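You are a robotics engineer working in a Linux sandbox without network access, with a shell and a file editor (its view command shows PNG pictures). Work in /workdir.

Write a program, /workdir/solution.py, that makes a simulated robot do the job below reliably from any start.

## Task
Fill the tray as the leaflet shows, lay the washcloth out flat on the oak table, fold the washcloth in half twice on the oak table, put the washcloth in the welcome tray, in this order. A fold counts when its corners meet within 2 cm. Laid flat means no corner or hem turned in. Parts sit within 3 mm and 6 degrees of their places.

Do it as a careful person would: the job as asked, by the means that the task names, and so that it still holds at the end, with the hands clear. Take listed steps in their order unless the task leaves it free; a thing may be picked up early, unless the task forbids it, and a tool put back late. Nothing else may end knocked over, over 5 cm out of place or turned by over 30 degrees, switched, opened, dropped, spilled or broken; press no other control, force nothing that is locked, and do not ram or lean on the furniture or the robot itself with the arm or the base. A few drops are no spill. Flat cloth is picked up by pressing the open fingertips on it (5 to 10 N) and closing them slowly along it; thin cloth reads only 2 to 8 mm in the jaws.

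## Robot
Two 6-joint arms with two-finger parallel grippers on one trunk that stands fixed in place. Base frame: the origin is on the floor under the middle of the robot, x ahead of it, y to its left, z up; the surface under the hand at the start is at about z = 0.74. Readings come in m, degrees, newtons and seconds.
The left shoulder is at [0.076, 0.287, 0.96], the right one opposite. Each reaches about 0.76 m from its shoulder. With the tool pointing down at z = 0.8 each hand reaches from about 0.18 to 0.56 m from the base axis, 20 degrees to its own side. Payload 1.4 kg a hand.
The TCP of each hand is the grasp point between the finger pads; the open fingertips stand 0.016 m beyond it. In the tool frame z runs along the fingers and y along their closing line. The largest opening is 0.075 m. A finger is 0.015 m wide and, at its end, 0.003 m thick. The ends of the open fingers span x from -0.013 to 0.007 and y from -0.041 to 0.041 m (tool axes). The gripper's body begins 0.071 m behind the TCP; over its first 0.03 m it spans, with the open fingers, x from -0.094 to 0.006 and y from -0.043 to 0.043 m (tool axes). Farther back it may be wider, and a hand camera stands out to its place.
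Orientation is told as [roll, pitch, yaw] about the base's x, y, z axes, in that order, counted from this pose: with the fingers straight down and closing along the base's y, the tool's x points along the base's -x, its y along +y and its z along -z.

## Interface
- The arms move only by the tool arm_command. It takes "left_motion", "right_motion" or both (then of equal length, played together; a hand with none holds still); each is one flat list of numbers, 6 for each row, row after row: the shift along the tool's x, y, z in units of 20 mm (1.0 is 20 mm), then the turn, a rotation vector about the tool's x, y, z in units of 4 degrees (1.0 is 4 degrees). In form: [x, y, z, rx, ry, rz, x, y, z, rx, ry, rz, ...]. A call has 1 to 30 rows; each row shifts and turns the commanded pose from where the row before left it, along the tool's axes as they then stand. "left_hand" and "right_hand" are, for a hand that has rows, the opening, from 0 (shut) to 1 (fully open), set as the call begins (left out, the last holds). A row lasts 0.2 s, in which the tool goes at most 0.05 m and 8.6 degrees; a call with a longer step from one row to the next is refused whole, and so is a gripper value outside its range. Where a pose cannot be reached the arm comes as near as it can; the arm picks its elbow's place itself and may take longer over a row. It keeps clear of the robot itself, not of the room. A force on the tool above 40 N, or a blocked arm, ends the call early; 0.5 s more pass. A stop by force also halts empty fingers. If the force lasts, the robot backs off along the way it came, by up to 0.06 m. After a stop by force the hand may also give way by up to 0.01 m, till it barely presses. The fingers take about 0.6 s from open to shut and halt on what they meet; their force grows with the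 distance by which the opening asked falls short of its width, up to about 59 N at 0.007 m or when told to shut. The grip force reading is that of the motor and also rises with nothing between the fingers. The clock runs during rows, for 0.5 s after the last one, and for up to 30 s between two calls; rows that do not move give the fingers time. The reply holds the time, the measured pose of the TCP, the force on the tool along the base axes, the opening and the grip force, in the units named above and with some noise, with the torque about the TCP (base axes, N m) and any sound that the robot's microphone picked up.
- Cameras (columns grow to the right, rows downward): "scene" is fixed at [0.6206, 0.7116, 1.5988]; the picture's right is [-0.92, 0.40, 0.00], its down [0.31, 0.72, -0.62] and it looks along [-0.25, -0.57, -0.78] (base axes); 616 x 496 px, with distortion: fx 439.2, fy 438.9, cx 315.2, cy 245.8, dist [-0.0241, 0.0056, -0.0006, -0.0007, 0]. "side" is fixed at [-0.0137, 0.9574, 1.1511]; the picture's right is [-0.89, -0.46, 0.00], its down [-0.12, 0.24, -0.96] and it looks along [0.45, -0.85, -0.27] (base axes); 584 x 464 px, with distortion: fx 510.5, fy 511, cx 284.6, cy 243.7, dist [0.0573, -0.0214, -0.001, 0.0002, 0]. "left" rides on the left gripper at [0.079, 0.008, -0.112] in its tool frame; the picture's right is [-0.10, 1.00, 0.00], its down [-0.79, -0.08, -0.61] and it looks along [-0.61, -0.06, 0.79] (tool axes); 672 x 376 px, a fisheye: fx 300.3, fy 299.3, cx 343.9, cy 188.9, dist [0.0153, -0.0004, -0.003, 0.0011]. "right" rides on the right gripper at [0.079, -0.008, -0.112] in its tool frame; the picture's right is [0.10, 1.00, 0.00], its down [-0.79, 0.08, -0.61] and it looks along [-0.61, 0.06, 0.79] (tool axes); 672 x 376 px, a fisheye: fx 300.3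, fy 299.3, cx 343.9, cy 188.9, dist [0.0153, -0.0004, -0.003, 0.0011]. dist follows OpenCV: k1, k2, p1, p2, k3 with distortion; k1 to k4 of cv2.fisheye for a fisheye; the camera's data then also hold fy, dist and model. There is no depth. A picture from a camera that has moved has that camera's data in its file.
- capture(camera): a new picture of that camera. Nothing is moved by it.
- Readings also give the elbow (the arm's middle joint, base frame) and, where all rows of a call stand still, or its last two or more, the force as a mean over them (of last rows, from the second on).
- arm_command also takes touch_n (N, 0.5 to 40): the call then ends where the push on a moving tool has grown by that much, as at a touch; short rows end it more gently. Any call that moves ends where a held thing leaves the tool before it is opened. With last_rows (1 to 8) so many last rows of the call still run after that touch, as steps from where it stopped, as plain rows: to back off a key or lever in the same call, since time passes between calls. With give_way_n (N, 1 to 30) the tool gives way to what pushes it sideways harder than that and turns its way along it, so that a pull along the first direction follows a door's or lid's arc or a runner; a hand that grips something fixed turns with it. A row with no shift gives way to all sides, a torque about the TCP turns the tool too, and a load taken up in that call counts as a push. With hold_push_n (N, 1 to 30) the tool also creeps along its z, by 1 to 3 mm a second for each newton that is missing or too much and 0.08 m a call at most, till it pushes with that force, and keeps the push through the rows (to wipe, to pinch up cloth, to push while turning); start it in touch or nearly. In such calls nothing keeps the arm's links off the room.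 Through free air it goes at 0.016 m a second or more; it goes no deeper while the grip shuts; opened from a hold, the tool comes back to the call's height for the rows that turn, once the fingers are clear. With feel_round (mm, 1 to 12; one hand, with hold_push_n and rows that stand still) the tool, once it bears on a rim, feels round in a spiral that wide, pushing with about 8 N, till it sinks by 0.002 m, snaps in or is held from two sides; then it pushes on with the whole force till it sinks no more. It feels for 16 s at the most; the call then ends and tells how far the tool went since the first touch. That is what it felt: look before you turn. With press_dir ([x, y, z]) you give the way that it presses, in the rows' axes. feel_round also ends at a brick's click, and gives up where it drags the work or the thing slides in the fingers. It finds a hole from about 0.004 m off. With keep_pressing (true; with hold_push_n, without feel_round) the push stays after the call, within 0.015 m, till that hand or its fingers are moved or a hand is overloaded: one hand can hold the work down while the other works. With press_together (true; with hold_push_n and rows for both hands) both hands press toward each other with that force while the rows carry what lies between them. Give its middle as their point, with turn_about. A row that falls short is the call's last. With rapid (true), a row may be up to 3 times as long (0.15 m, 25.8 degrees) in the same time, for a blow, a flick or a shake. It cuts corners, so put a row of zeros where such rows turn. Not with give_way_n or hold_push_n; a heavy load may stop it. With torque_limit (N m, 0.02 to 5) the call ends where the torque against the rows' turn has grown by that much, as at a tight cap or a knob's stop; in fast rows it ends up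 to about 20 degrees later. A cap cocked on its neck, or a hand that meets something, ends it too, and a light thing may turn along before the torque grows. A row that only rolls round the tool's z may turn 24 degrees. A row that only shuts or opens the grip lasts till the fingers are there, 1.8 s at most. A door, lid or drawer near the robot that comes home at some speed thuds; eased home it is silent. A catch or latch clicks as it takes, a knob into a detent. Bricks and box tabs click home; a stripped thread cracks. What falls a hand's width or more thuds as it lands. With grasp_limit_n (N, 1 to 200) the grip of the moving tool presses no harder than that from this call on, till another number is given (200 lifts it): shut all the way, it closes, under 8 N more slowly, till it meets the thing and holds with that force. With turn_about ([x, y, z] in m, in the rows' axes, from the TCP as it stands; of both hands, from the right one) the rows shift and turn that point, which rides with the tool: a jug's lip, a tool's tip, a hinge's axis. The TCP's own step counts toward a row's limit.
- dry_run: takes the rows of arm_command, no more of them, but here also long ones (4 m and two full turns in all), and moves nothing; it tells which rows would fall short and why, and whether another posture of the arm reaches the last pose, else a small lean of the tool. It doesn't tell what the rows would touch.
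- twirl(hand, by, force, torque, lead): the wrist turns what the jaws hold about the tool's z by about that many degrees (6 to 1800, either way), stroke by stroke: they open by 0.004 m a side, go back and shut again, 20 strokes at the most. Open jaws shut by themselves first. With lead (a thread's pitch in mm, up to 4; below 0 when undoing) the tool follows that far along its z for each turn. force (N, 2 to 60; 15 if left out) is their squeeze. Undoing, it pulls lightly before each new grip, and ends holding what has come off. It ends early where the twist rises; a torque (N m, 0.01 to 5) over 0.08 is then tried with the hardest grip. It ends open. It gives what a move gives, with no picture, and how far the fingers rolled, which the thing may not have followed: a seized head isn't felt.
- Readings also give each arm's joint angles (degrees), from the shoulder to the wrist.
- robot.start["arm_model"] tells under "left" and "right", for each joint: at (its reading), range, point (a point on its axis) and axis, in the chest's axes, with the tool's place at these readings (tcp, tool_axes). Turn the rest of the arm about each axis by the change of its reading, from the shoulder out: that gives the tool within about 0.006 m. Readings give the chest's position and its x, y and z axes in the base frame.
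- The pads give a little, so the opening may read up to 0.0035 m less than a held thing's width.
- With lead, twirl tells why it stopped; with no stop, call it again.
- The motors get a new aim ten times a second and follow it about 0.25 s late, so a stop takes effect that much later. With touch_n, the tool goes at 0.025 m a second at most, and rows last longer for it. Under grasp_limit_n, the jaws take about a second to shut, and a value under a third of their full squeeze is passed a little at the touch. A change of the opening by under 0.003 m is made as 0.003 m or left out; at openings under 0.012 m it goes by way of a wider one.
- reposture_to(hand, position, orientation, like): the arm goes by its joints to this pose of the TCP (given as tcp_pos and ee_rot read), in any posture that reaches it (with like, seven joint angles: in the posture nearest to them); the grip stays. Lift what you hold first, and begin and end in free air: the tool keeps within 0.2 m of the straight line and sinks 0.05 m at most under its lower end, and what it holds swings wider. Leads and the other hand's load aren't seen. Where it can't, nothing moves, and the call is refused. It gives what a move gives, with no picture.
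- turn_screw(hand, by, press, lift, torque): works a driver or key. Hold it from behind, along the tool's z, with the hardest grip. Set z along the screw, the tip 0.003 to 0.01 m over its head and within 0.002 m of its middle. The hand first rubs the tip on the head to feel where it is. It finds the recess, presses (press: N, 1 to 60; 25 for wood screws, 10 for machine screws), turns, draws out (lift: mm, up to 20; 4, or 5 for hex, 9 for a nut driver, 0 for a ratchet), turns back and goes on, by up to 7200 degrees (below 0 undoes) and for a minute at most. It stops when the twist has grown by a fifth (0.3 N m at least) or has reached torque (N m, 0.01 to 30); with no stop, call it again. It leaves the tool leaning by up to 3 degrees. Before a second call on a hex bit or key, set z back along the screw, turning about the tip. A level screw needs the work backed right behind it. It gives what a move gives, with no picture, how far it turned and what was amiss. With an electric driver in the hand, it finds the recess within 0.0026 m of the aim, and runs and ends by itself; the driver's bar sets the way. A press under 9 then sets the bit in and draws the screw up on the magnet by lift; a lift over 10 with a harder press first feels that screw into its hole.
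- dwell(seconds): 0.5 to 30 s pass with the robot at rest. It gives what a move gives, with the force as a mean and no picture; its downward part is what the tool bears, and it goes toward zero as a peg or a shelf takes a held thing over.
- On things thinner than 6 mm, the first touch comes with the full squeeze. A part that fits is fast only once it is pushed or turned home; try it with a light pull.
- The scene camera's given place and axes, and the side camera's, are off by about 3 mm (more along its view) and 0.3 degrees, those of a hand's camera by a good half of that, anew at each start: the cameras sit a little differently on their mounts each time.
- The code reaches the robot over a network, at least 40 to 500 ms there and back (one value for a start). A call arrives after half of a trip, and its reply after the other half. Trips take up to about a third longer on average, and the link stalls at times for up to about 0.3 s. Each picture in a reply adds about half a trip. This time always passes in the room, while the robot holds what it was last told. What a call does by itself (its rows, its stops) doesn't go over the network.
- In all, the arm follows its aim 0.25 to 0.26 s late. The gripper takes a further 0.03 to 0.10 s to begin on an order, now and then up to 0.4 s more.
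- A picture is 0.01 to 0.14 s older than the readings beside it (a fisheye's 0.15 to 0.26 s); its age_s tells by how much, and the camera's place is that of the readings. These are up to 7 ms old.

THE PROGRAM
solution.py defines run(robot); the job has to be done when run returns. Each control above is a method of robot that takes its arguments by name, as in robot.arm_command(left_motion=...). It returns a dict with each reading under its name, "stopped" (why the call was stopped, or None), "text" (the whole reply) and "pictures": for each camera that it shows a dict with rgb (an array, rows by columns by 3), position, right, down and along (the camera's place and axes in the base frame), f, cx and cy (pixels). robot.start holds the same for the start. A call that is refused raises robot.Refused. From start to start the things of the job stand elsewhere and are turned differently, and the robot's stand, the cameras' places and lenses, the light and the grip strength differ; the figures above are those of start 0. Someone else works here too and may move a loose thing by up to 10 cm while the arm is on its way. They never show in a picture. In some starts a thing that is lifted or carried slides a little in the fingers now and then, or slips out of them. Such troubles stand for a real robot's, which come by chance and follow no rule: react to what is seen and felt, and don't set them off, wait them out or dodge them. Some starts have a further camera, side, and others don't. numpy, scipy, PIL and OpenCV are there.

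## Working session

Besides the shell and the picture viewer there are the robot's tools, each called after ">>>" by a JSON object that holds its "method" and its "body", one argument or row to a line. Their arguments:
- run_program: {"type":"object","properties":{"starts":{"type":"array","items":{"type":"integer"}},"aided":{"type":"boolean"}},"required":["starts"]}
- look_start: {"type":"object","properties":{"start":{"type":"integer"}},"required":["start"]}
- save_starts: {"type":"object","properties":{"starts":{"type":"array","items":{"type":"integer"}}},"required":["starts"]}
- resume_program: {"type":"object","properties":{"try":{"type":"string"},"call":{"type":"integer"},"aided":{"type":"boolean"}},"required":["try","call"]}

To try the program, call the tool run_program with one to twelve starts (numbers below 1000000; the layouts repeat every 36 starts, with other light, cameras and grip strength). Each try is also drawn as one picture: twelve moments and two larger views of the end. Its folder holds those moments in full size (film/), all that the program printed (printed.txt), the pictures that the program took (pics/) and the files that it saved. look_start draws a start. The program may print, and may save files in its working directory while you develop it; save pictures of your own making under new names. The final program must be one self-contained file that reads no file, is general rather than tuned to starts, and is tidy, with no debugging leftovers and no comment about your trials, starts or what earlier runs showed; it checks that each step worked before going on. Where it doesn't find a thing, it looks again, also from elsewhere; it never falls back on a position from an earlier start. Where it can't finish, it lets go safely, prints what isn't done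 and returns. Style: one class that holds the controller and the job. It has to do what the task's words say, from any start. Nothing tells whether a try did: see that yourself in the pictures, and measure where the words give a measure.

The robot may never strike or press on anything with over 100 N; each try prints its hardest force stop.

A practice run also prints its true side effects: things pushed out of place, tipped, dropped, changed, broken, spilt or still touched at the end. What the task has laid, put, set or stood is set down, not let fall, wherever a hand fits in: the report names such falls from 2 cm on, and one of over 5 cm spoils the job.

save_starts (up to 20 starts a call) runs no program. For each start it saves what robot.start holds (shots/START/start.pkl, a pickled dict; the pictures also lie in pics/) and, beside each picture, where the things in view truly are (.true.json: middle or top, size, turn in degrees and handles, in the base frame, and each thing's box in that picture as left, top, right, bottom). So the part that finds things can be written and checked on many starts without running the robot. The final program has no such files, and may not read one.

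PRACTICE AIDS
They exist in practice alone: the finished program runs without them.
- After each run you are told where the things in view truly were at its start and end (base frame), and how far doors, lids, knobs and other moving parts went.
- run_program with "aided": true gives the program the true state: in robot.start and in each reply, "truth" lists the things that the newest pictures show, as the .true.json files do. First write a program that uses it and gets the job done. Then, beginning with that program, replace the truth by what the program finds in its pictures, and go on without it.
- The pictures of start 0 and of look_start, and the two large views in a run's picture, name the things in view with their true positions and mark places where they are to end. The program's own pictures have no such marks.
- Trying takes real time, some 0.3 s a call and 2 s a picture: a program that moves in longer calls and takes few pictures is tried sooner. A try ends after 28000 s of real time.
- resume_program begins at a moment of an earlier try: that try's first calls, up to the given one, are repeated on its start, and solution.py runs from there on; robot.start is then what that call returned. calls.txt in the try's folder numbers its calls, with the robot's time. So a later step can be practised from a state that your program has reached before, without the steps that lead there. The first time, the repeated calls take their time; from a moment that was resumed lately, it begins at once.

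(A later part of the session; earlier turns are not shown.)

```bash
cd /workdir/dev; sed -n 290,560p src/g_parts.py
```

```text
        name, (place, tool) = self.load["name"], views[0]["tool"]
        found, axes = self.load_pose(place, tool)

        def fit(drop, shift, swing, slide, reaches):
            leeway = np.kron(np.eye(2), tool) * [shift, 0.0007, shift, swing / 2, swing, swing / 2]
            leeway[:3, 3:] = np.cross(leeway[3:, 3:].T, found + axes @ PARTS[name]["balls"][:, :3].mean(0) - place).T
            return self.fit_part(views, name, found - drop * UP, axes, np.c_[leeway, [0, 0, slide, 0, 0, 0]], reaches)

        if len(views) > 1:
            return fit(0, 0.004, 0.05, 0.005, (8, 6, 4, 2.5, 2))
        firm = fit(0, 0.001, 0.015, 0.001, (6, 4, 2.5, 2))
        slid = max((fit(drop, 0.001, 0.05, 0.005, (16, 10, 6, 4, 2.5, 2)) for drop in (0, 0.008, 0.016, -0.008)), key=lambda trial: trial[2])
        return slid if slid[2] > firm[2] + 0.1 else firm

    def check_load(self, *views):
        """Correct the part's pose in the jaws, in which it may have slid."""
        load, (place, tool) = self.load, views[0]["tool"]
        found, axes, match = self.fit_load(views)
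        if match < FAIR / len(views) or self.width(load["hand"]) < load["width"] / 2:
            raise RuntimeError(f"the {load['name']} has slipped")
        load["place"], load["axes"] = (found - place) @ tool, tool.T @ axes

    def tool_for(self, place, axes, tool):
        """The tool pose near these tool axes that gives the held part this pose; a round part keeps its spin."""
        held = tool @ self.load["axes"]
        if PARTS[self.load["name"]]["square"]:
            tool = axes @ self.load["axes"].T
        else:
            tool = turn(np.cross(held[:, 2], axes[:, 2])) @ tool
        return place - tool @ self.load["place"], tool

    def carry(self, hand, place, tool, watch=True):
        """Bring the held part over a pose of the tool, and see that it is still in the jaws."""
        self.travel(hand, self.joints_for(hand, *self.clear_pose(hand, place, tool, below=self.hang())), step=0.03, below=self.hang())
        view = self.look(hand)
        if watch:
            self.check_load(view)
        return view

    def release(self, opening=0.0):
        """Open the jaws a little and take the hand away from what it held."""
        hand, name, width = self.load["hand"], self.load["name"], self.width(self.load["hand"])
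        place, tool = self.pose(hand)
        self.note(name, *self.load_pose(place, tool))
        self.load = None
        self.busy.discard(hand)
        self.steer(hand, [(place + 0.3 * (self.goal(hand)[0] - place), tool)])
        self.hold_still([hand], 1, max(opening, width + 2 * RELEASE + 0.001))
        self.steer(hand, [(self.goal(hand)[0] + 0.045 * self.retreat(tool), tool)], 0.012)
        view = self.look(hand)
        self.rise(hand)
        return view

    def rise(self, hand):
        """Take an empty hand above the clutter."""
        if self.room(hand, self.joints(hand), skip=["arm"]) < 0.005:
            place, tool = self.goal(hand)
            self.steer(hand, [self.clear_pose(hand, place - 0.03 * UP, tool)])

    def withdraw(self, hands=HANDS):
        """Take empty hands above the clutter, by way of a step aside if they are in each other's way."""
        for hand in hands:
            for _ in range(3):
                try:
                    self.rise(hand)
                    break
                except RuntimeError:
                    place, tool = self.goal(hand)
                    place = place + [0.015 * np.sign(0.4 - place[0]), -0.03 * self.arm[hand]["side"], 0.015]
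                    self.move(hand, place, self.eased(hand, place, tool))

    def set_down(self, plan, watch=True):
        """Stand or lay the held part on a level face."""
        hand, name = plan["hand"], plan["name"]
        self.carry(hand, *self.tool_for(plan["place"], plan["axes"], plan["then"]), watch)
        place, tool = self.tool_for(plan["place"], plan["axes"], plan["then"])
        self.steer(hand, [(place + 0.03 * UP, tool), (place + 0.015 * UP, tool), (place + 0.006 * UP, tool)], 0.025)
        self.sink(hand, self.pose(hand)[0][2] - place[2] + 0.002)
        view = self.release()
        self.note(name, spot(self.things[name]["place"], plan["place"][2]), plan["axes"])
        self.track(view, name)

    def mouth(self, view, name):
        """Where a picture shows the opening of a part's seat; None if it does not."""
        point = self.tray_points(spot(PARTS[name]["seat"], PARTS[name]["rim"]))
        if name == "flower":
            _, shift, depth = self.mark(view, "vase", *self.seat("vase"), 2.5 / size(point - view["place"]))
            return self.on_level(view, self.project(view, point) + shift, point[2]) if depth > MARKED else None
        fit = self.fit_to_tray(view, 1)
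        return None if fit is None else self.on_level(view, self.project(fit, point), point[2])

    def line_up(self, helped):
        """Measure the held part against the opening under it, if helped also from the side; returns that opening."""
        hand, name = self.load["hand"], self.load["name"]
        view = self.look(hand)
        self.check_load(view)
        self.track_tray(view, spot(PARTS[name]["seat"], TRAY_TOP))
        mouth = self.mouth(view, name)
        if mouth is None:
            raise RuntimeError(f"the place of the {name} is not to be seen")
        side = helped and self.observe([OTHER[hand]], self.patch(mouth, 0.04, mouth[2] + 0.005), 0.2, 52, [view], 1.2)
        seen = self.mouth(side, name) if side else None
        if seen is not None:
            self.check_load(self.look(hand), dict(side, place=side["place"] + mouth - seen))
        return mouth

    def home_in(self, hand, place, tool, point):
        """Come down to a pose, always from the same side so that the joints' friction repeats, until a point of the tool is there."""
        aside = 0.005 * toward(heading(place - self.arm[hand]["base"]) - 90 * self.arm[hand]["side"])
        aim = place - 0.001 * UP
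        for _ in range(5):
            self.steer(hand, [(aim + 0.012 * UP + aside, tool), (aim + 0.005 * UP, tool), (aim, tool)], 0.02)
            there, axes = self.pose(hand)
            miss = place + tool @ point - there - axes @ point
            self.say("   miss", miss * 1000)
            if size(miss[:2]) < 0.0008 and abs(miss[2]) < 0.003:
                return
            aim = aim + miss

    def sink(self, hand, depth):
        place, tool = self.goal(hand)
        self.steer(hand, [(place - depth * UP, tool)], 0.005)

    def insert(self, plan):
        """Lower the held part into its seat and let go; a part that lands on the rim is lifted and lined up anew."""
        hand, name = plan["hand"], plan["name"]
        seat = np.array(PARTS[name]["seat"])
        rim, flip = spot(seat, PARTS[name]["rim"]), (plan["place"][2] - TABLE - seat[2]) * UP
        spin = turn([0, 0, -self.tray[2]]) @ plan["axes"]

        def tool_at(point):
            return self.tool_for(point + flip, turn([0, 0, self.tray[2]]) @ spin, plan["then"])

        for _ in range(3):
            known = self.tray
            if not self.track_tray(self.carry(hand, *tool_at(self.tray_points(seat))), rim, 2):
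                self.refind_tray()
            if size(self.tray[:2] - known[:2]) < 0.012:
                break
        mouth = self.tray_points(rim)
        for attempt, nearer in enumerate((1, 1.5, 3, -1, 0.5, 4.5)):
            self.steer(hand, [tool_at(mouth + 0.015 * UP)], 0.02)
            mouth = self.line_up(attempt > 0 or name in ("vase", "flower"))
            place, tool = tool_at(mouth + 0.004 * UP)
            place += nearer * (0.0005 if name == "flower" else 0.001) * unit(spot(tool[:, 0], 0))
            self.home_in(hand, place, tool, self.load["place"])
            self.sink(hand, self.pose(hand)[0][2] - place[2] + min(0.015, 0.005 + rim[2] - seat[2]))
            found, axes, match = self.fit_load([self.look(hand)])
            miss = found - flip - mouth
            self.say("insert", name, attempt, "at", miss * 1000, np.degrees(np.arccos(abs(axes[2, 2]))), match)
            if miss[2] < -0.0045 and size(miss[:2]) < 0.006 and abs(axes[2, 2]) > 0.98:
                break
            self.sink(hand, -0.02)
            self.check_load(self.look(hand))
        else:
            raise RuntimeError(f"the {name} does not go into its place")
        bottom = tool_at(self.tray_points(seat))[0][2]
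        for _ in range(2):
            if self.pose(hand)[0][2] > bottom + 0.001:
                self.sink(hand, self.pose(hand)[0][2] - bottom + 0.002)
        self.say("left", self.pose(hand)[0][2] - bottom)
        return self.release(plan["opening"] - 0.004 if name == "flower" else 0)

    def inspect_seat(self, name, view=None):
        """Look for a part in or on its seat, upright or cocked, from two sides unless a given picture shows it home."""
        place, axes = self.seat(name)
        if view is not None:
            self.note(name, *self.fit_part([view], name, place, axes, self.resting(name, axes, 0.001, 0.003), (14, 8, 4, 2.5, 2))[:2])
            if name != "flower" and self.sits(name) and self.shows([view], name, **self.things[name]):
                return True
            self.note(name, place, axes)
        views = []
        for slant in (55, 25):
            views.append(self.observe(HANDS, self.patch(place, 0.05, TABLE + 0.05), 0.2, slant, views, 1.0))
            views = [self.fit_to_tray(view, 1) or view for view in views if view is not None]
        mouth = spot(place, TABLE + PARTS[name]["rim"])
        starts = [(place, axes), (mouth, axes)] + [
            (place if name == "flower" else mouth - 0.004 * UP, turn(lean * toward(way)) @ axes)
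            for lean in ((0.1,) if name == "flower" else (0.25, 0.5)) for way in range(0, 360, 45)]
        trials = [self.fit_part(views, name, *start, self.resting(name, axes, 0.002, 0.004), (14, 8, 4, 2.5, 2)) for start in starts]
        found = max(trials, key=lambda trial: trial[2] + 0.05 * (trial is trials[0]))
        self.say("inspect", name, found[2], (found[0] - place) * 1000, np.degrees(np.arccos(found[1][2, 2])))
        self.things.pop(name, None)
        if self.shows(views, name, *found[:2]):
            self.note(name, *found[:2])
        return name in self.things

    def shows(self, views, name, place, axes, **_):
        """Whether pictures bear out a pose of a part."""
        if name == "vase" and max((self.mark(view, name, place, axes, 4)[2] for view in views), default=0) < MARKED:
            return False
        return self.fit_part(views, name, place, axes, self.resting(name, axes) / 10, (2,))[2] > FAIR

    def sits(self, name):
        """Whether a part was last seen in its seat."""
        place, axes = self.seat(name)
        thing = self.things[name]
        off = self.middle(name) - place - axes @ PARTS[name]["balls"][:, :3].mean(0)
        return size(off[:2]) < 0.004 and abs(off[2]) < 0.005 and abs(thing["axes"][2, 2]) > np.cos(np.radians(5))

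    def recover(self):
        """After a mishap: put back whatever is still held, and take the hands clear of the table."""
        if self.load:
            hand, origin = self.load["hand"], self.load["origin"]
            self.clues = [self.pose(hand)[0], origin["place"]]
            if self.width(hand) > max(self.load["width"] / 2, 0.001):
                try:
                    self.sink(hand, -np.clip(TABLE + CLUTTER + self.hang() - self.goal(hand)[0][2], 0, None))
                    self.set_down(origin, watch=False)
                except RuntimeError:
                    if self.load:
                        place, axes = self.load_pose(*self.goal(hand))
                        height = (place + PARTS[self.load["name"]]["mesh"] @ axes.T)[..., 2].min() - self.floor(place)
                        self.move(hand, self.goal(hand)[0] - max(height - 0.002, 0.001) * UP, step=0.008)
                        self.release()
        self.load = None
        self.busy.clear()
        self.withdraw()

    def choose(self, name, earlier=()):
        """The next plan for a part: to its seat if that is easy once the earlier parts are seated, else to the bay."""
        things = dict(self.things)
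        for other in earlier:
            self.note(other, *self.seat(other))
        direct = self.plan_to_seat(name)
        self.things = things
        if direct is not None and direct["cost"] < (5 if self.floor(self.middle(name)) > TABLE else 2.5):
            return direct
        return self.plan_to_bay(name) or direct

    def fill(self, name, earlier=()):
        """Get a part into its seat; while earlier parts are to come first, only to where they will not be in its way."""
        lost = name not in self.things
        for _ in range(self.patience):
            try:
                if lost:
                    self.search(name)
                if self.sits(name):
                    self.seated.append(name)
                    return self.note(name, *self.seat(name))
                plan = self.choose(name, earlier)
                if earlier and (plan is None or plan["final"]):
                    return
                if plan is None:
                    self.say("no plan", name)
                    break
                self.say("plan", name, plan["final"], plan["hand"], plan["cost"], "pitch", np.degrees(np.arcsin(plan["then"][2, 0])), "yaw", heading(-plan["then"][:, 0]))
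                lost = not self.take(plan)
                if not lost and not plan["final"]:
                    self.set_down(plan)
                elif not lost:
                    lost = not self.inspect_seat(name, self.insert(plan))
                    self.clues = [self.seat(name)[0]] * lost
            except RuntimeError as trouble:
                self.say(trouble)
                self.recover()
                lost = True
        if not earlier:
            raise RuntimeError(f"the {name} is not in its place")

    def fill_tray(self):
        order = [name for name in PARTS if "seat" in PARTS[name]]
        for k in range(len(order) - 1, 0, -1):
            self.fill(order[k], order[:k])
        for name in order:
            self.fill(name)
```

```bash
cd /workdir/dev; sed -n 1,260p src/h_cloth.py
```

```text
    # ------------------------------------------------------------------ seeing the cloth

    def footprint(self, views, middle, half, height=0.004):
        """The cloth's outline near a spot, counterclockwise in even steps, and where the pictures cut it off; None if it is not there."""
        grid = self.level_grid(np.subtract(middle[:2], half), np.add(middle[:2], half), TABLE + height, STEP)
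        votes, seen = np.zeros((2,) + grid.shape[:2])
        for view in views:
            pixels = self.project(view, grid)
            weight = self.clear(view, pixels) * unit(view["place"] - grid)[..., 2] ** 16
            votes += weight * self.sample(self.likeness(view, "cloth"), pixels)
            seen += weight
        mask = ndimage.gaussian_filter(votes / (seen + 1e-12), 0.6) > 0.5
        contours = cv2.findContours(np.uint8(ndimage.binary_closing(mask, iterations=2) | mask), cv2.RETR_EXTERNAL, cv2.CHAIN_APPROX_NONE)[0]
        contour = max(contours, key=cv2.contourArea, default=None)
        if contour is None or cv2.contourArea(contour) * STEP ** 2 < 0.001:
            return None, None
        j, i = contour[:, 0].T
        points = np.c_[ndimage.gaussian_filter1d(grid[i, j], 1, axis=0, mode="wrap"), ~ndimage.binary_erosion(seen > 1e-9, iterations=2)[i, j]]
        points = points if enclosed(points) > 0 else points[::-1]
        run = np.cumsum(size((points - np.roll(points, 1, 0))[:, :2]))
        points = self.resample(np.arange(0, run[-1], STEP), run, points, period=run[-1])
        return points[:, :3], points[:, 3] > 0

    def see_cloth(self, about, height=0.004):
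        """The whole outline of the cloth, from as many pictures as it takes, beginning with these points."""
        views, places = [], [self.patch(self.site + [x, y, 0], 0.17) for x, y in ((0, 0), (0, 0.22), (0, -0.25), (0.2, 0))]
        for _ in range(8):
            views.append(self.observe(HANDS, about, 0.34, 0, views, 0.2))
            views = [view for view in views if view is not None]
            outline, cut = self.footprint(views, self.site, 0.55, height)
            if outline is not None and not cut.any():
                self.cloth_views = views
                return outline
            if outline is not None:
                about = np.r_[self.patch(outline[cut][cut.sum() // 2], 0.06), outline[cut][::10]]
            elif places:
                about = places.pop(0)
        raise RuntimeError("the washcloth is not to be seen")

    @staticmethod
    def tips(outline, cut=None):
        """The corners of an outline: index, point, angle and inward heading."""
        count = round(0.022 / STEP)
        before, after = (heading((np.roll(outline, shift, 0) - outline).T) for shift in (count, -count))
        angle = (before - after) % 360
        sharpest = (angle == ndimage.minimum_filter1d(angle, count + 1, mode="wrap")) & (angle < 140)
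        if cut is not None:
            sharpest &= ~ndimage.maximum_filter1d(cut, count + 1, mode="wrap")
        return [dict(index=k, point=outline[k], angle=angle[k], inward=after[k] + angle[k] / 2) for k in np.flatnonzero(sharpest)]

    @staticmethod
    def between(outline, one, two):
        """The stretch of an outline from one corner to another."""
        return np.roll(outline, -one["index"], 0)[:(two["index"] - one["index"]) % len(outline) + 1]

    def hems(self, outline):
        """Pairs of corners, with how unlike the ends of one whole hem they look."""
        pairs = []
        for one, two in itertools.permutations(self.tips(outline), 2):
            arc = self.between(outline, one, two)
            if size(arc[-1] - arc[0]) > 0.1:
                courses = np.unwrap(heading((arc[10:] - arc[:-10]).T), period=360)
                dents = np.clip(-np.diff(courses[::8]), 0, None).sum()
                blunt = sum(max(tip["angle"] - 95, 0) / 20 + max(70 - tip["angle"], 0) / 60 for tip in (one, two))
                pairs.append((abs(len(arc) * STEP - CLOTH) / 0.04 + dents / 50 + np.ptp(courses) / 100 + blunt, one, two))
        return sorted(pairs, key=lambda pair: pair[0])

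    def square(self, outline):
        """The corners of a cloth that lies open, from the near left one on counterclockwise, and how far it is from flat."""
        tips = [tip for tip in self.tips(outline) if tip["angle"] < 115]
        if len(tips) != 4:
            return None, np.inf
        faults = [(1 - enclosed(outline) / CLOTH ** 2) * CLOTH]
        for one, two in zip(tips, tips[1:] + tips[:1]):
            arc = self.between(outline, one, two)
            faults += [CLOTH - size(arc[-1] - arc[0]), 1.3 * abs((arc - arc[0]) @ np.cross(UP, unit(arc[-1] - arc[0]))).max()]
        corners = np.array([tip["point"] - 0.002 * toward(tip["inward"]) for tip in tips])
        return np.roll(corners, -(corners[:, 0] - corners[:, 1]).argmin(), 0), max(faults)

    def tip_again(self, view, known):
        """The point at which to pinch a corner, from a closer picture; the corner may stand up from the table."""
        tips = []
        for height in (0.006, 0.022, 0.04):
            outline, cut = self.footprint([view], known["point"], 0.09, height)
            tips += [(size((tip["point"] - known["point"])[:2]) + abs(wrap(tip["inward"] - known["inward"])) / 3000 + height / 3, tip)
                     for tip in ([] if outline is None else self.tips(outline, cut))]
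        _, tip = min(tips + [(0.06, known)], key=lambda pair: pair[0])
        point = tip["point"] + 0.022 * toward(tip["inward"])
        if tip is known and self.sample(self.likeness(view, "cloth"), self.project(view, point[None]))[0] < 0.5:
            raise RuntimeError("the washcloth's corner is not where it was")
        self.say("tip again", tip is not known, (tip["point"] - known["point"]) * 1000)
        return point

    def box(self, outline):
        """Middle, forward and leftward directions and half sizes of the rectangle round an outline."""
        middle, _, angle = cv2.minAreaRect(np.float32(outline[:, :2]))
        ahead = toward(wrap(angle, 90))
        left = np.cross(UP, ahead)
        return spot(middle, TABLE), ahead, left, np.ptp(outline @ ahead) / 2, np.ptp(outline @ left) / 2

    def hem(self, view, point, out, reach=0.035):
        """How far beyond a point the cloth ends in a level direction; None if a picture does not show it."""
        offsets = np.arange(-reach, reach, 0.001)
        lines = point + offsets[:, None, None] * out + np.linspace(-0.008, 0.008, 5)[:, None] * np.cross(UP, out)
        pixels = self.project(view, lines)
        like, free = self.sample(self.likeness(view, "cloth"), pixels) > 0.5, self.clear(view, pixels)
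        ends = ndimage.binary_erosion(free, np.ones((5, 1)))[:-1] & like[:-1] & ~like[1:]
        found = [offsets[np.flatnonzero(column)[-1]] + 0.0005 for column in ends.T if column.any()]
        return np.median(found) if len(found) > 2 else None

    def corner(self, view, guess, one, two, reach=0.035):
        """Where a picture shows the corner whose hems face these two ways; None if it does not."""
        for _ in range(2):
            for out, other in ((one, two), (two, one)):
                beyond = self.hem(view, guess - 0.025 * other, out, reach)
                if beyond is None:
                    return None
                guess = guess + beyond * out
        return guess

    def find_site(self, views):
        """Choose where the cloth is to be spread: beside the tray, just inside the table's near edge."""
        grid = self.level_grid((0.13, self.tray[1] - 0.2), (self.tray[0] - 0.12, self.tray[1] + 0.45), TABLE, STEP)
        rises, seen = np.zeros((2, len(grid) - 2))
        for view in views:
            pixels = self.project(view, grid)
            free = self.clear(view, pixels)
            bright, free = self.sample(self.tints(view), pixels)[..., 2], free[2:] & free[:-2]
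            rises += (np.clip(bright[2:] - bright[:-2], -0.3, 0.3) * free).sum(1)
            seen += free.sum(1)
        self.edge = grid[(rises / (seen + 100)).argmax() + 1, 0, 0]
        self.site = np.array([max(self.edge + 0.028, 0.225) + CLOTH / 2, max(self.tray[1] + 0.29, 0.03), TABLE])

    # ------------------------------------------------------------------ handling the cloth

    def pinches(self, hand, point, across, opening, skews=(0,)):
        """Ways to pinch at a spot with the jaws closing about along a heading, the best first."""
        side, skew, pitch = (np.ravel(axis) for axis in np.meshgrid((90, -90), skews, np.arange(-45, 41, 5)))
        out = heading(point - self.arm[hand]["base"])
        yaws = out + wrap(across + side + skew - out)
        tools = facing(yaws, pitch)
        costs = self.strain(hand, spot(point, self.floor(point) + 0.004) - TIP * tools[..., 2], tools, np.full(len(yaws), opening), ())
        costs += abs(skew) / 30 + abs(pitch + 5) / 30
        return [dict(hand=hand, point=point, yaw=yaws[k], tool=tools[k], cost=costs[k]) for k in np.argsort(costs)
                if np.isfinite(costs[k]) and point[0] - abs(tools[k, 0, 1]) * opening / 2 > self.edge + 0.005]

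    def pair(self, options, opening):
        """The easiest two of these pinches, one for each hand, in which the hands keep apart; None if there are none."""
        best, bodies = {}, []
        for hand in HANDS:
            best[hand] = sorted(options[hand], key=lambda option: option["cost"])[:25]
            if not best[hand]:
                return None
            points, tools = (np.array([option[key] for option in best[hand]]) for key in ("point", "tool"))
            places = points - TIP * tools[..., 2]
            bodies.append(self.body(hand, np.stack([self.joints_for(hand, places + far * self.retreat(tools), tools) for far in (0, 0.1)], 1), opening))
        gaps = self.apart((bodies[0][0][:, None], bodies[0][1]), bodies[1]).min(-1)
        costs = np.where(gaps > 0.065, np.add.outer(*([option["cost"] for option in best[hand]] for hand in HANDS)), np.inf)
        choice = np.unravel_index(costs.argmin(), costs.shape)
        return {hand: best[hand][k] for hand, k in zip(HANDS, choice)} if np.isfinite(costs.min()) else None

    def by_tips(self, hand, point, tool, ease=True):
        """The tool pose that brings the fingertips to a point."""
        tool = self.eased(hand, point - TIP * tool[:, 2], tool) if ease else tool
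        return point - TIP * tool[:, 2], tool

    def clearance(self, poses, width):
        """Distance between the two arms at tool poses."""
        return self.apart(*(self.body(hand, self.joints_for(hand, *poses[hand]), width) for hand in HANDS))

    def abreast(self, points, tools):
        """Tool poses that bring both hands' fingertips to points, leaning apart as far as the hands need."""
        hinge = np.cross(UP, unit(points["left"] - points["right"]))
        for lean in np.radians(range(0, 60, 8)):
            poses = {hand: self.by_tips(hand, points[hand], turn(-self.arm[hand]["side"] * lean * hinge) @ tools[hand]) for hand in HANDS}
            if self.clearance(poses, 0.02) > 0.065:
                break
        return poses

    def hover(self, grips, opening):
        """Bring hands over the spots of their pinches, and look."""
        for hand in HANDS:
            if hand not in grips:
                self.park(hand)
        for aside in np.arange(0, 0.07, 0.015):
            poses = {hand: self.clear_pose(hand, grip["point"] - TIP * grip["tool"][:, 2] - [0, aside * self.arm[hand]["side"], 0],
                                           grip["tool"], self.retreat(grip["tool"])) for hand, grip in grips.items()}
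            if len(poses) < 2 or self.clearance(poses, JAW) > 0.06:
                break
        try:
            for hand, pose in poses.items():
                self.travel(hand, self.joints_for(hand, *pose), opening)
                self.busy.add(hand)
        finally:
            self.busy.clear()
        return {hand: self.look(hand) for hand in grips}

    def haul(self, paths, step=0.025, **options):
        """Straight moves with cloth in the jaws."""
        why = self.glide(paths, step, stray=0.06, **options)
        if why or min(self.width(hand) for hand in paths) < 0.001:
            raise RuntimeError(f"the washcloth is no longer held as it was: {why}")

    def press(self, grips, height, force):
        """Press the fingertips on the cloth; returns the tool poses at which they meet it."""
        poses = {hand: self.by_tips(hand, spot(grip["point"], self.floor(grip["point"]) + height), grip["tool"], False) for hand, grip in grips.items()}
        if self.glide({hand: [(place + 0.04 * self.retreat(tool), tool), (place + 0.012 * UP, tool)] for hand, (place, tool) in poses.items()},
                      0.02, stray=0.03):
            raise RuntimeError("the hands cannot get down to the washcloth")
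        rests = {hand: self.joints_for(hand, *pose) for hand, pose in poses.items()}
        self.play({hand: q + np.outer((0, 0.5, 1, 1), self.bearing(hand, q, -force * UP) - q) for hand, q in rests.items()})
        return poses

    def pinch(self, grips, height=0.002, force=8):
        """Press the open fingertips on the cloth, shut them and lift a little."""
        poses = self.press(grips, height, force)
        self.hold_still(list(grips), 2, 0.0, grasp_limit_n=200)
        self.play({hand: self.joints_for(hand, place + np.outer((0, 0.008, 0.016, 0.016), UP), np.array([tool] * 4))
                   for hand, (place, tool) in poses.items()})
        self.say("pinched", [round(self.width(hand) * 1000, 1) for hand in grips])
        if min(self.width(hand) for hand in grips) < 0.001:
            raise RuntimeError("the fingers have not caught the washcloth")

    def let_go(self, hands, opening, sweep=np.zeros(3)):
        """Open the jaws, draw them off the cloth and take the hands up."""
        self.hold_still(hands, 1, opening)
        paths = {}
        for hand in hands:
            place, tool = self.goal(hand)
            end = self.by_tips(hand, place + TIP * tool[:, 2] + sweep, tool)
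            paths[hand] = [end, self.clear_pose(hand, *end)]
        self.glide(paths, 0.015, stray=0.06)
        self.withdraw(hands)

    def abandon_cloth(self):
        """After a mishap: lower whatever part of the cloth is still held onto its site, and let go."""
        holding = [hand for hand in HANDS if 0.001 < self.width(hand) < 0.02]
        for hand in HANDS:
            if hand not in holding:
                self.hold_still([hand], 1, 0.06)
                self.withdraw([hand])
        if holding:
            points, tools = ({hand: self.goal(hand)[k] for hand in holding} for k in (0, 1))
            middle = np.mean(list(points.values()), 0)
            shift = spot(np.clip(middle - self.site, -0.08, 0.08) + self.site - middle, 0) * (middle[2] > TABLE + 0.1)
            for share in (1, 0):
                ends = {hand: spot(point + shift, self.floor(point + shift) + 0.012 + share * (point[2] - TABLE - 0.02)) for hand, point in points.items()}
                poses = self.abreast(ends, tools) if len(holding) == 2 else {hand: self.by_tips(hand, ends[hand], tools[hand]) for hand in holding}
                self.glide({hand: [pose] for hand, pose in poses.items()}, 0.02, stray=1)
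            self.let_go(holding, 0.06)

    def span(self, pose):
        """Distance between the two hands' fingertips, as they stand or as commanded."""
        left, right = (place + TIP * tool[:, 2] for place, tool in map(pose, HANDS))
        return size(left - right)

    # ------------------------------------------------------------------ laying the cloth out

    def plan_spread(self, one, two):
```

```bash
cd /workdir/dev; sed -n 260,490p src/h_cloth.py
```

```text
    def plan_spread(self, one, two):
        """The easiest way to take a hem by its two corners and bring it square before the robot; None if there is none."""
        chord, plans = heading(two["point"] - one["point"]), []
        for hands, way in ((HANDS, -1), (HANDS[::-1], 1)):
            swing, options = wrap(90 * way - chord), {}
            if abs(swing) > 110:
                continue
            for hand, tip, diagonal in zip(hands, (one, two), (45, 135)):
                options[hand] = self.pinches(hand, tip["point"] + 0.022 * toward(tip["inward"]), tip["inward"] + 90, 0.06, range(-60, 61, 15))
                out = heading(self.site + [way * 0.13, -0.125 * self.arm[hand]["side"], 0] - self.arm[hand]["base"])
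                for option in options[hand]:
                    off = option["yaw"] + swing + wrap(chord + diagonal - tip["inward"]) - out
                    option.update(tip=tip, end=out + np.clip(off, -80, 80), cost=option["cost"] + max(abs(off) - 80, 0) / 15)
            grips = self.pair(options, 0.06)
            if grips:
                plans.append(dict(grips=grips, way=way, cost=sum(grip["cost"] for grip in grips.values()) + abs(swing) / 90 + 3 * (way > 0)))
        return min(plans, key=lambda plan: plan["cost"], default=None)

    def spread(self, grips, way, **_):
        """Lift the cloth by two corners, pull the hem between them straight, and lay the cloth out while drawing it along."""
        for hand, view in self.hover(grips, 0.06).items():
            grips[hand]["point"] = self.tip_again(view, grips[hand]["tip"])
        self.pinch(grips)
        first, line = (grips["left"]["point"] + grips["right"]["point"]) / 2, spot(grips["left"]["point"] - grips["right"]["point"], 0)

        def poses(stations):
            """Paths through stations (middle, gap, share of the turn)."""
            path = [self.abreast(
                {hand: middle - self.arm[hand]["side"] * gap / 2 * toward(90 + (1 - share) * wrap(heading(line) - 90)) for hand in HANDS},
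                {hand: facing(grip["yaw"] + share * (grip["end"] - grip["yaw"]), -10) for hand, grip in grips.items()})
                for middle, gap, share in stations]
            return {hand: [station[hand] for station in path] for hand in HANDS}

        top, gap = np.array([0.38, self.site[1], TABLE + 0.33]), min(size(line), 0.22)
        self.haul(poses([(spot(first + share * (top - first), TABLE + height), size(line) + share * (gap - size(line)), share)
                         for share, height in ((0, 0.07), (0.3, 0.16), (0.65, 0.25), (1, 0.33))]))
        while gap < 0.42 and self.span(self.goal) - self.span(self.pose) < 0.012:
            gap += 0.02
            self.haul(poses([(top, gap, 1)]), 0.01, rest=1)
        gap = self.span(self.pose) + 0.003
        self.say("taut", gap)
        run = 0.357 if way < 0 else min(0.357, self.site[0] - 0.07)
        stations = [(self.site + [way * (0.124 - share * run), 0, height], gap, 1) for share, height in (
            (1, 0.31), (0.93, 0.275), (0.735, 0.215), (0.37, 0.115), (0.09, 0.04), (0, 0.008))]
        self.haul(poses(stations[:1]), 0.02, rest=4)
        self.haul(poses(stations[1:]))
        self.let_go(HANDS, 0.06)

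    def smooth(self, corners, ends):
        """Stroke two corners of the open cloth outward, so that its hems straighten; False if the hands cannot."""
        outs = {hand: unit(corners[k] - corners.mean(0)) for hand, k in zip(HANDS, ends)}
        grips = self.pair({hand: self.pinches(hand, corners[k], 0, 0.012, range(-90, 90, 15)) for hand, k in zip(HANDS, ends)}, 0.012)
        if grips:
            for hand, grip in grips.items():
                grip["point"] = grip["point"] - 0.024 * outs[hand]
            self.hover(grips, 0.012)
            tracks = {}
            for hand, (place, tool) in self.press(grips, 0.004, 4).items():
                postures = self.joints_for(hand, place + np.outer((0.005, 0.01, 0.015, 0.02, 0.025, 0.025), outs[hand]), np.array([tool] * 6))
                tracks[hand] = np.array([self.bearing(hand, q, -4 * UP) for q in postures] + [postures[-1]])
            self.play(tracks)
            self.let_go(HANDS, 0.025)
        return bool(grips)

    def drag(self, point, across, stations, opening=0.06, height=0.004):
        """Pinch the cloth with one hand and draw it through stations; False if no hand can."""
        grips = [grip for hand in HANDS for grip in self.pinches(hand, point, across, opening, range(-75, 76, 15))[:1]]
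        if grips:
            grip = min(grips, key=lambda grip: grip["cost"] + 8 * size((np.array(stations) - self.arm[grip["hand"]]["base"])[:, :2]).max())
            hand = grip["hand"]
            self.hover({hand: grip}, opening)
            self.pinch({hand: grip}, height)
            self.haul({hand: [self.by_tips(hand, station, grip["tool"]) for station in stations]})
            self.let_go([hand], 0.06)
        return bool(grips)

    def nudge(self, outline, shift):
        """Draw the cloth along the table by its foremost part."""
        for k in np.argsort(-(outline @ unit(shift)))[:120:10]:
            point = outline[k] + 0.03 * unit(outline.mean(0) - outline[k])
            if self.drag(point, heading(shift), [spot(point + share * shift, self.floor(point + share * shift) + rise)
                                                 for share, rise in ((0, 0.03), (0.3, 0.025), (0.7, 0.02), (1, 0.012))]):
                return

    def tumble(self, outline):
        """Lift the cloth by its top layer near a corner, so that it hangs open, and lay it down again."""
        for tip in sorted(self.tips(outline), key=lambda tip: tip["angle"] + self.dice.uniform(0, 60)):
            point = tip["point"] + 0.045 * toward(tip["inward"])
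            top = self.site + [0, -0.09, 0.42]
            stations = [spot(point + share * (top - point), TABLE + height) for share, height in ((0, 0.06), (0.4, 0.2), (0.8, 0.34), (1, 0.42))]
            stations += [self.site + [0, y, height] for y, height in ((-0.02, 0.3), (0.08, 0.16), (0.16, 0.05), (0.18, 0.012))]
            self.say("tumble", point)
            if self.drag(point, tip["inward"] + 90, stations, 0.035, 0.008):
                return

    def flatten(self):
        """Lay the cloth out flat at its site; returns its corners."""
        last, before, strokes = "spread", float(self.folded), []
        for attempt in range(2 * self.patience):
            outline = self.see_cloth(self.patch(self.site, 0.17))
            (corners, fault), share = self.square(outline), enclosed(outline) / CLOTH ** 2
            self.report("seen", outline, fault)
            placed = fault < 0.04 and corners[:, 0].min() > self.edge + 0.005 and abs(heading(corners[3] - corners[0])) < 20
            if placed and fault < 0.012 + 0.001 * min(attempt, 8):
                return corners
            try:
                if placed and strokes:
                    self.say("smooth", self.smooth(corners, strokes.pop(0)))
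                    continue
                hems = [(cost + self.dice.uniform(0, 0.15 * attempt), one, two) for cost, one, two in self.hems(outline)]
                plans = [(cost, self.plan_spread(one, two)) for cost, one, two in hems[:6]]
                _, plan = min(((cost + 0.4 * share * plan["cost"], plan) for cost, plan in plans if plan), key=lambda pair: pair[0], default=(0, None))
                self.say("hems", " ".join(f"{c:.1f}/{p['cost'] if p else 99:.1f}" for c, p in plans))
                shift = self.site + [0.02, 0, 0] - spot((outline.min(0) + outline.max(0)) / 2, TABLE)
                stuck = last == "spread" and share < min(before + 0.05, 0.7)
                before = share
                if last != "nudge" and not stuck and size(shift) > 0.03 and hems and not plans[0][1]:
                    last = "nudge"
                    self.say("nudge", shift)
                    self.nudge(outline, shift)
                elif plan and not stuck:
                    last, strokes = "spread", [(0, 1), (3, 2)]
                    self.say("spread", plan["way"], *[np.r_[g["tip"]["point"][:2] * 1000, g["yaw"], g["end"]].round() for g in plan["grips"].values()])
                    self.spread(**plan)
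                else:
                    last = "tumble"
                    self.tumble(outline)
            except RuntimeError as trouble:
                self.say(trouble)
                self.abandon_cloth()
        raise RuntimeError("the washcloth does not lie flat")

    # ------------------------------------------------------------------ folding and stowing the cloth

    def fold_over(self, corners):
        """Fold the flat cloth's near hem onto its far one, with a hand at each corner.

        The top layer is laid a little to the left, since it takes the inner way round the second fold.
        """
        ahead, left = unit(corners[2:].sum(0) - corners[:2].sum(0)), unit(corners[0] - corners[1])
        near, far, out = dict(zip(HANDS, corners[:2])), dict(zip(HANDS, corners[:1:-1])), dict(zip(HANDS, (left, -left)))
        back, yaws = np.cross(UP, left), {hand: heading(left) - 90 + 90 * self.arm[hand]["side"] for hand in HANDS}
        inset = {hand: -0.0105 * back - 0.018 * out[hand] for hand in HANDS}
        grips = self.pair({hand: [grip for grip in self.pinches(hand, near[hand] + inset[hand], heading(back), 0.033, (0, -15, 15))
                                  if abs(grip["yaw"] - yaws[hand]) < 20] for hand in HANDS}, 0.033)
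        if not grips:
            raise RuntimeError("the washcloth's near corners are out of reach")
        for hand, view in self.hover(grips, 0.033).items():
            found = self.corner(view, near[hand], back, out[hand], 0.02)
            if found is None:
                raise RuntimeError("the washcloth's corner is not where it was")
            grips[hand]["point"] = found + inset[hand]
        self.pinch(grips)
        self.folded = True
        self.report("pinched")
        starts = {hand: grip["point"] for hand, grip in grips.items()}
        pull = np.clip(starts["left"][0] / 2 + starts["right"][0] / 2 - 0.26, 0, None) * ahead
        ends = {hand: far[hand] - pull - 0.034 * ahead - 0.018 * out[hand] for hand in HANDS}

        def path(stations):
            path = [self.abreast({hand: spot(starts[hand] - pull + share * (ends[hand] - starts[hand] + pull), TABLE + height) for hand in HANDS},
                                 {hand: turn(np.radians(roll) * left) @ facing(yaws[hand], -5) for hand in HANDS}) for share, height, roll in stations]
            return {hand: [station[hand] for station in path] for hand in HANDS}

        self.haul(path(((0, 0.025, 0), (0.1, 0.05, 0), (0.3, 0.085, 7), (0.5, 0.1, 14), (0.7, 0.085, 25))), 0.02)
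        for hand in HANDS:
            found = self.corner(self.look(hand), far[hand] - pull - 0.01 * ahead, ahead, out[hand])
            self.say("far corner", hand, found)
            if found is not None:
                ends[hand] = found - 0.024 * ahead - 0.018 * out[hand]
        spare = size(ends["left"] - ends["right"]) - size(starts["left"] - starts["right"]) - 0.008
        ends = {hand: ends[hand] - spare / 2 * out[hand] + 0.009 * left for hand in HANDS}
        self.haul(path(((0.9, 0.052, 35), (1, 0.027, 35), (1, 0.016, 35))), 0.015)
        self.report("over")
        self.let_go(HANDS, 0.03, 0.02 * ahead + 0.02 * UP)

    def fold_across(self, outline):
        """Fold the right end of the once folded cloth onto its left end."""
        middle, ahead, left, depth, length = self.box(outline)
        hand, point = "left", middle - (length - 0.019) * left + 0.008 * UP
        grip = next((grip for grip in self.pinches(hand, point, heading(left), 0.054) if abs(grip["yaw"]) < 90), None)
        if not grip:
            raise RuntimeError("the washcloth's end is out of reach")
        beyond = self.hem(self.hover({hand: grip}, 0.054)[hand], point - 0.019 * left, -left, 0.02)
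        if beyond is None:
            raise RuntimeError("the washcloth's end is not where it was")
        point = grip["point"] = point - beyond * left
        self.pinch({hand: grip}, 0.003)
        self.report("pinched")
        end = middle + (length - 0.036) * left

        def path(stations):
            return {hand: [self.by_tips(hand, spot(point + share * (end - point), TABLE + height), facing(heading(ahead), -5, -roll))
                           for share, height, roll in stations]}

        self.haul(path(((0.1, 0.045, 0), (0.3, 0.085, 8), (0.5, 0.1, 16), (0.7, 0.085, 28))), 0.02)
        found = self.corner(self.look(hand), middle + length * left + depth * ahead + 0.008 * UP, ahead, left)
        self.say("far corner", found)
        if found is not None:
            end = found - depth * ahead - 0.036 * left
        self.haul(path(((0.9, 0.058, 40), (1, 0.034, 40), (1, 0.024, 40))), 0.015)
        self.report("over")
        self.let_go([hand], 0.04, 0.04 * left + 0.02 * UP)

    def stow(self, outline):
        """Take the folded cloth by its closed fold and draw it into the tray's bay."""
        middle, ahead, left, depth, length = self.box(outline)
        point, bay = middle - (length - 0.02) * left + 0.012 * UP, self.tray_points([BAY[0], 0, BAY_FLOOR])
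        grips = [grip for hand in HANDS for grip in self.pinches(hand, point, heading(left), JAW, (0, -15, 15)) if abs(grip["yaw"]) < 90]
        if not grips:
            raise RuntimeError("the washcloth's fold is out of reach")
        grip = min(grips, key=lambda grip: grip["cost"] + 8 * size((bay - self.arm[grip["hand"]]["base"])[:2]))
        hand = grip["hand"]
        beyond = self.hem(self.hover({hand: grip}, JAW)[hand], point - 0.02 * left, -left, 0.02)
        if beyond is None:
            raise RuntimeError("the washcloth's fold is not where it was")
        point = grip["point"] = point - beyond * left
        self.pinch({hand: grip}, 0.006)
        self.report("pinched")
        frame, square = turn([0, 0, self.tray[2]]), facing(np.degrees(self.tray[2]), -5)
        stations = [point + [-0.02, -0.03, 0.04]] + [bay + frame @ [0, y, z] for y, z in (
            (0.17, 0.08), (0.06, 0.08), (0, 0.06), (-0.04, 0.03), (-0.045, 0.008))]
        self.haul({hand: [self.by_tips(hand, station, square) for station in stations]}, 0.015)
        self.report("in")
        self.let_go([hand], 0.06)
```

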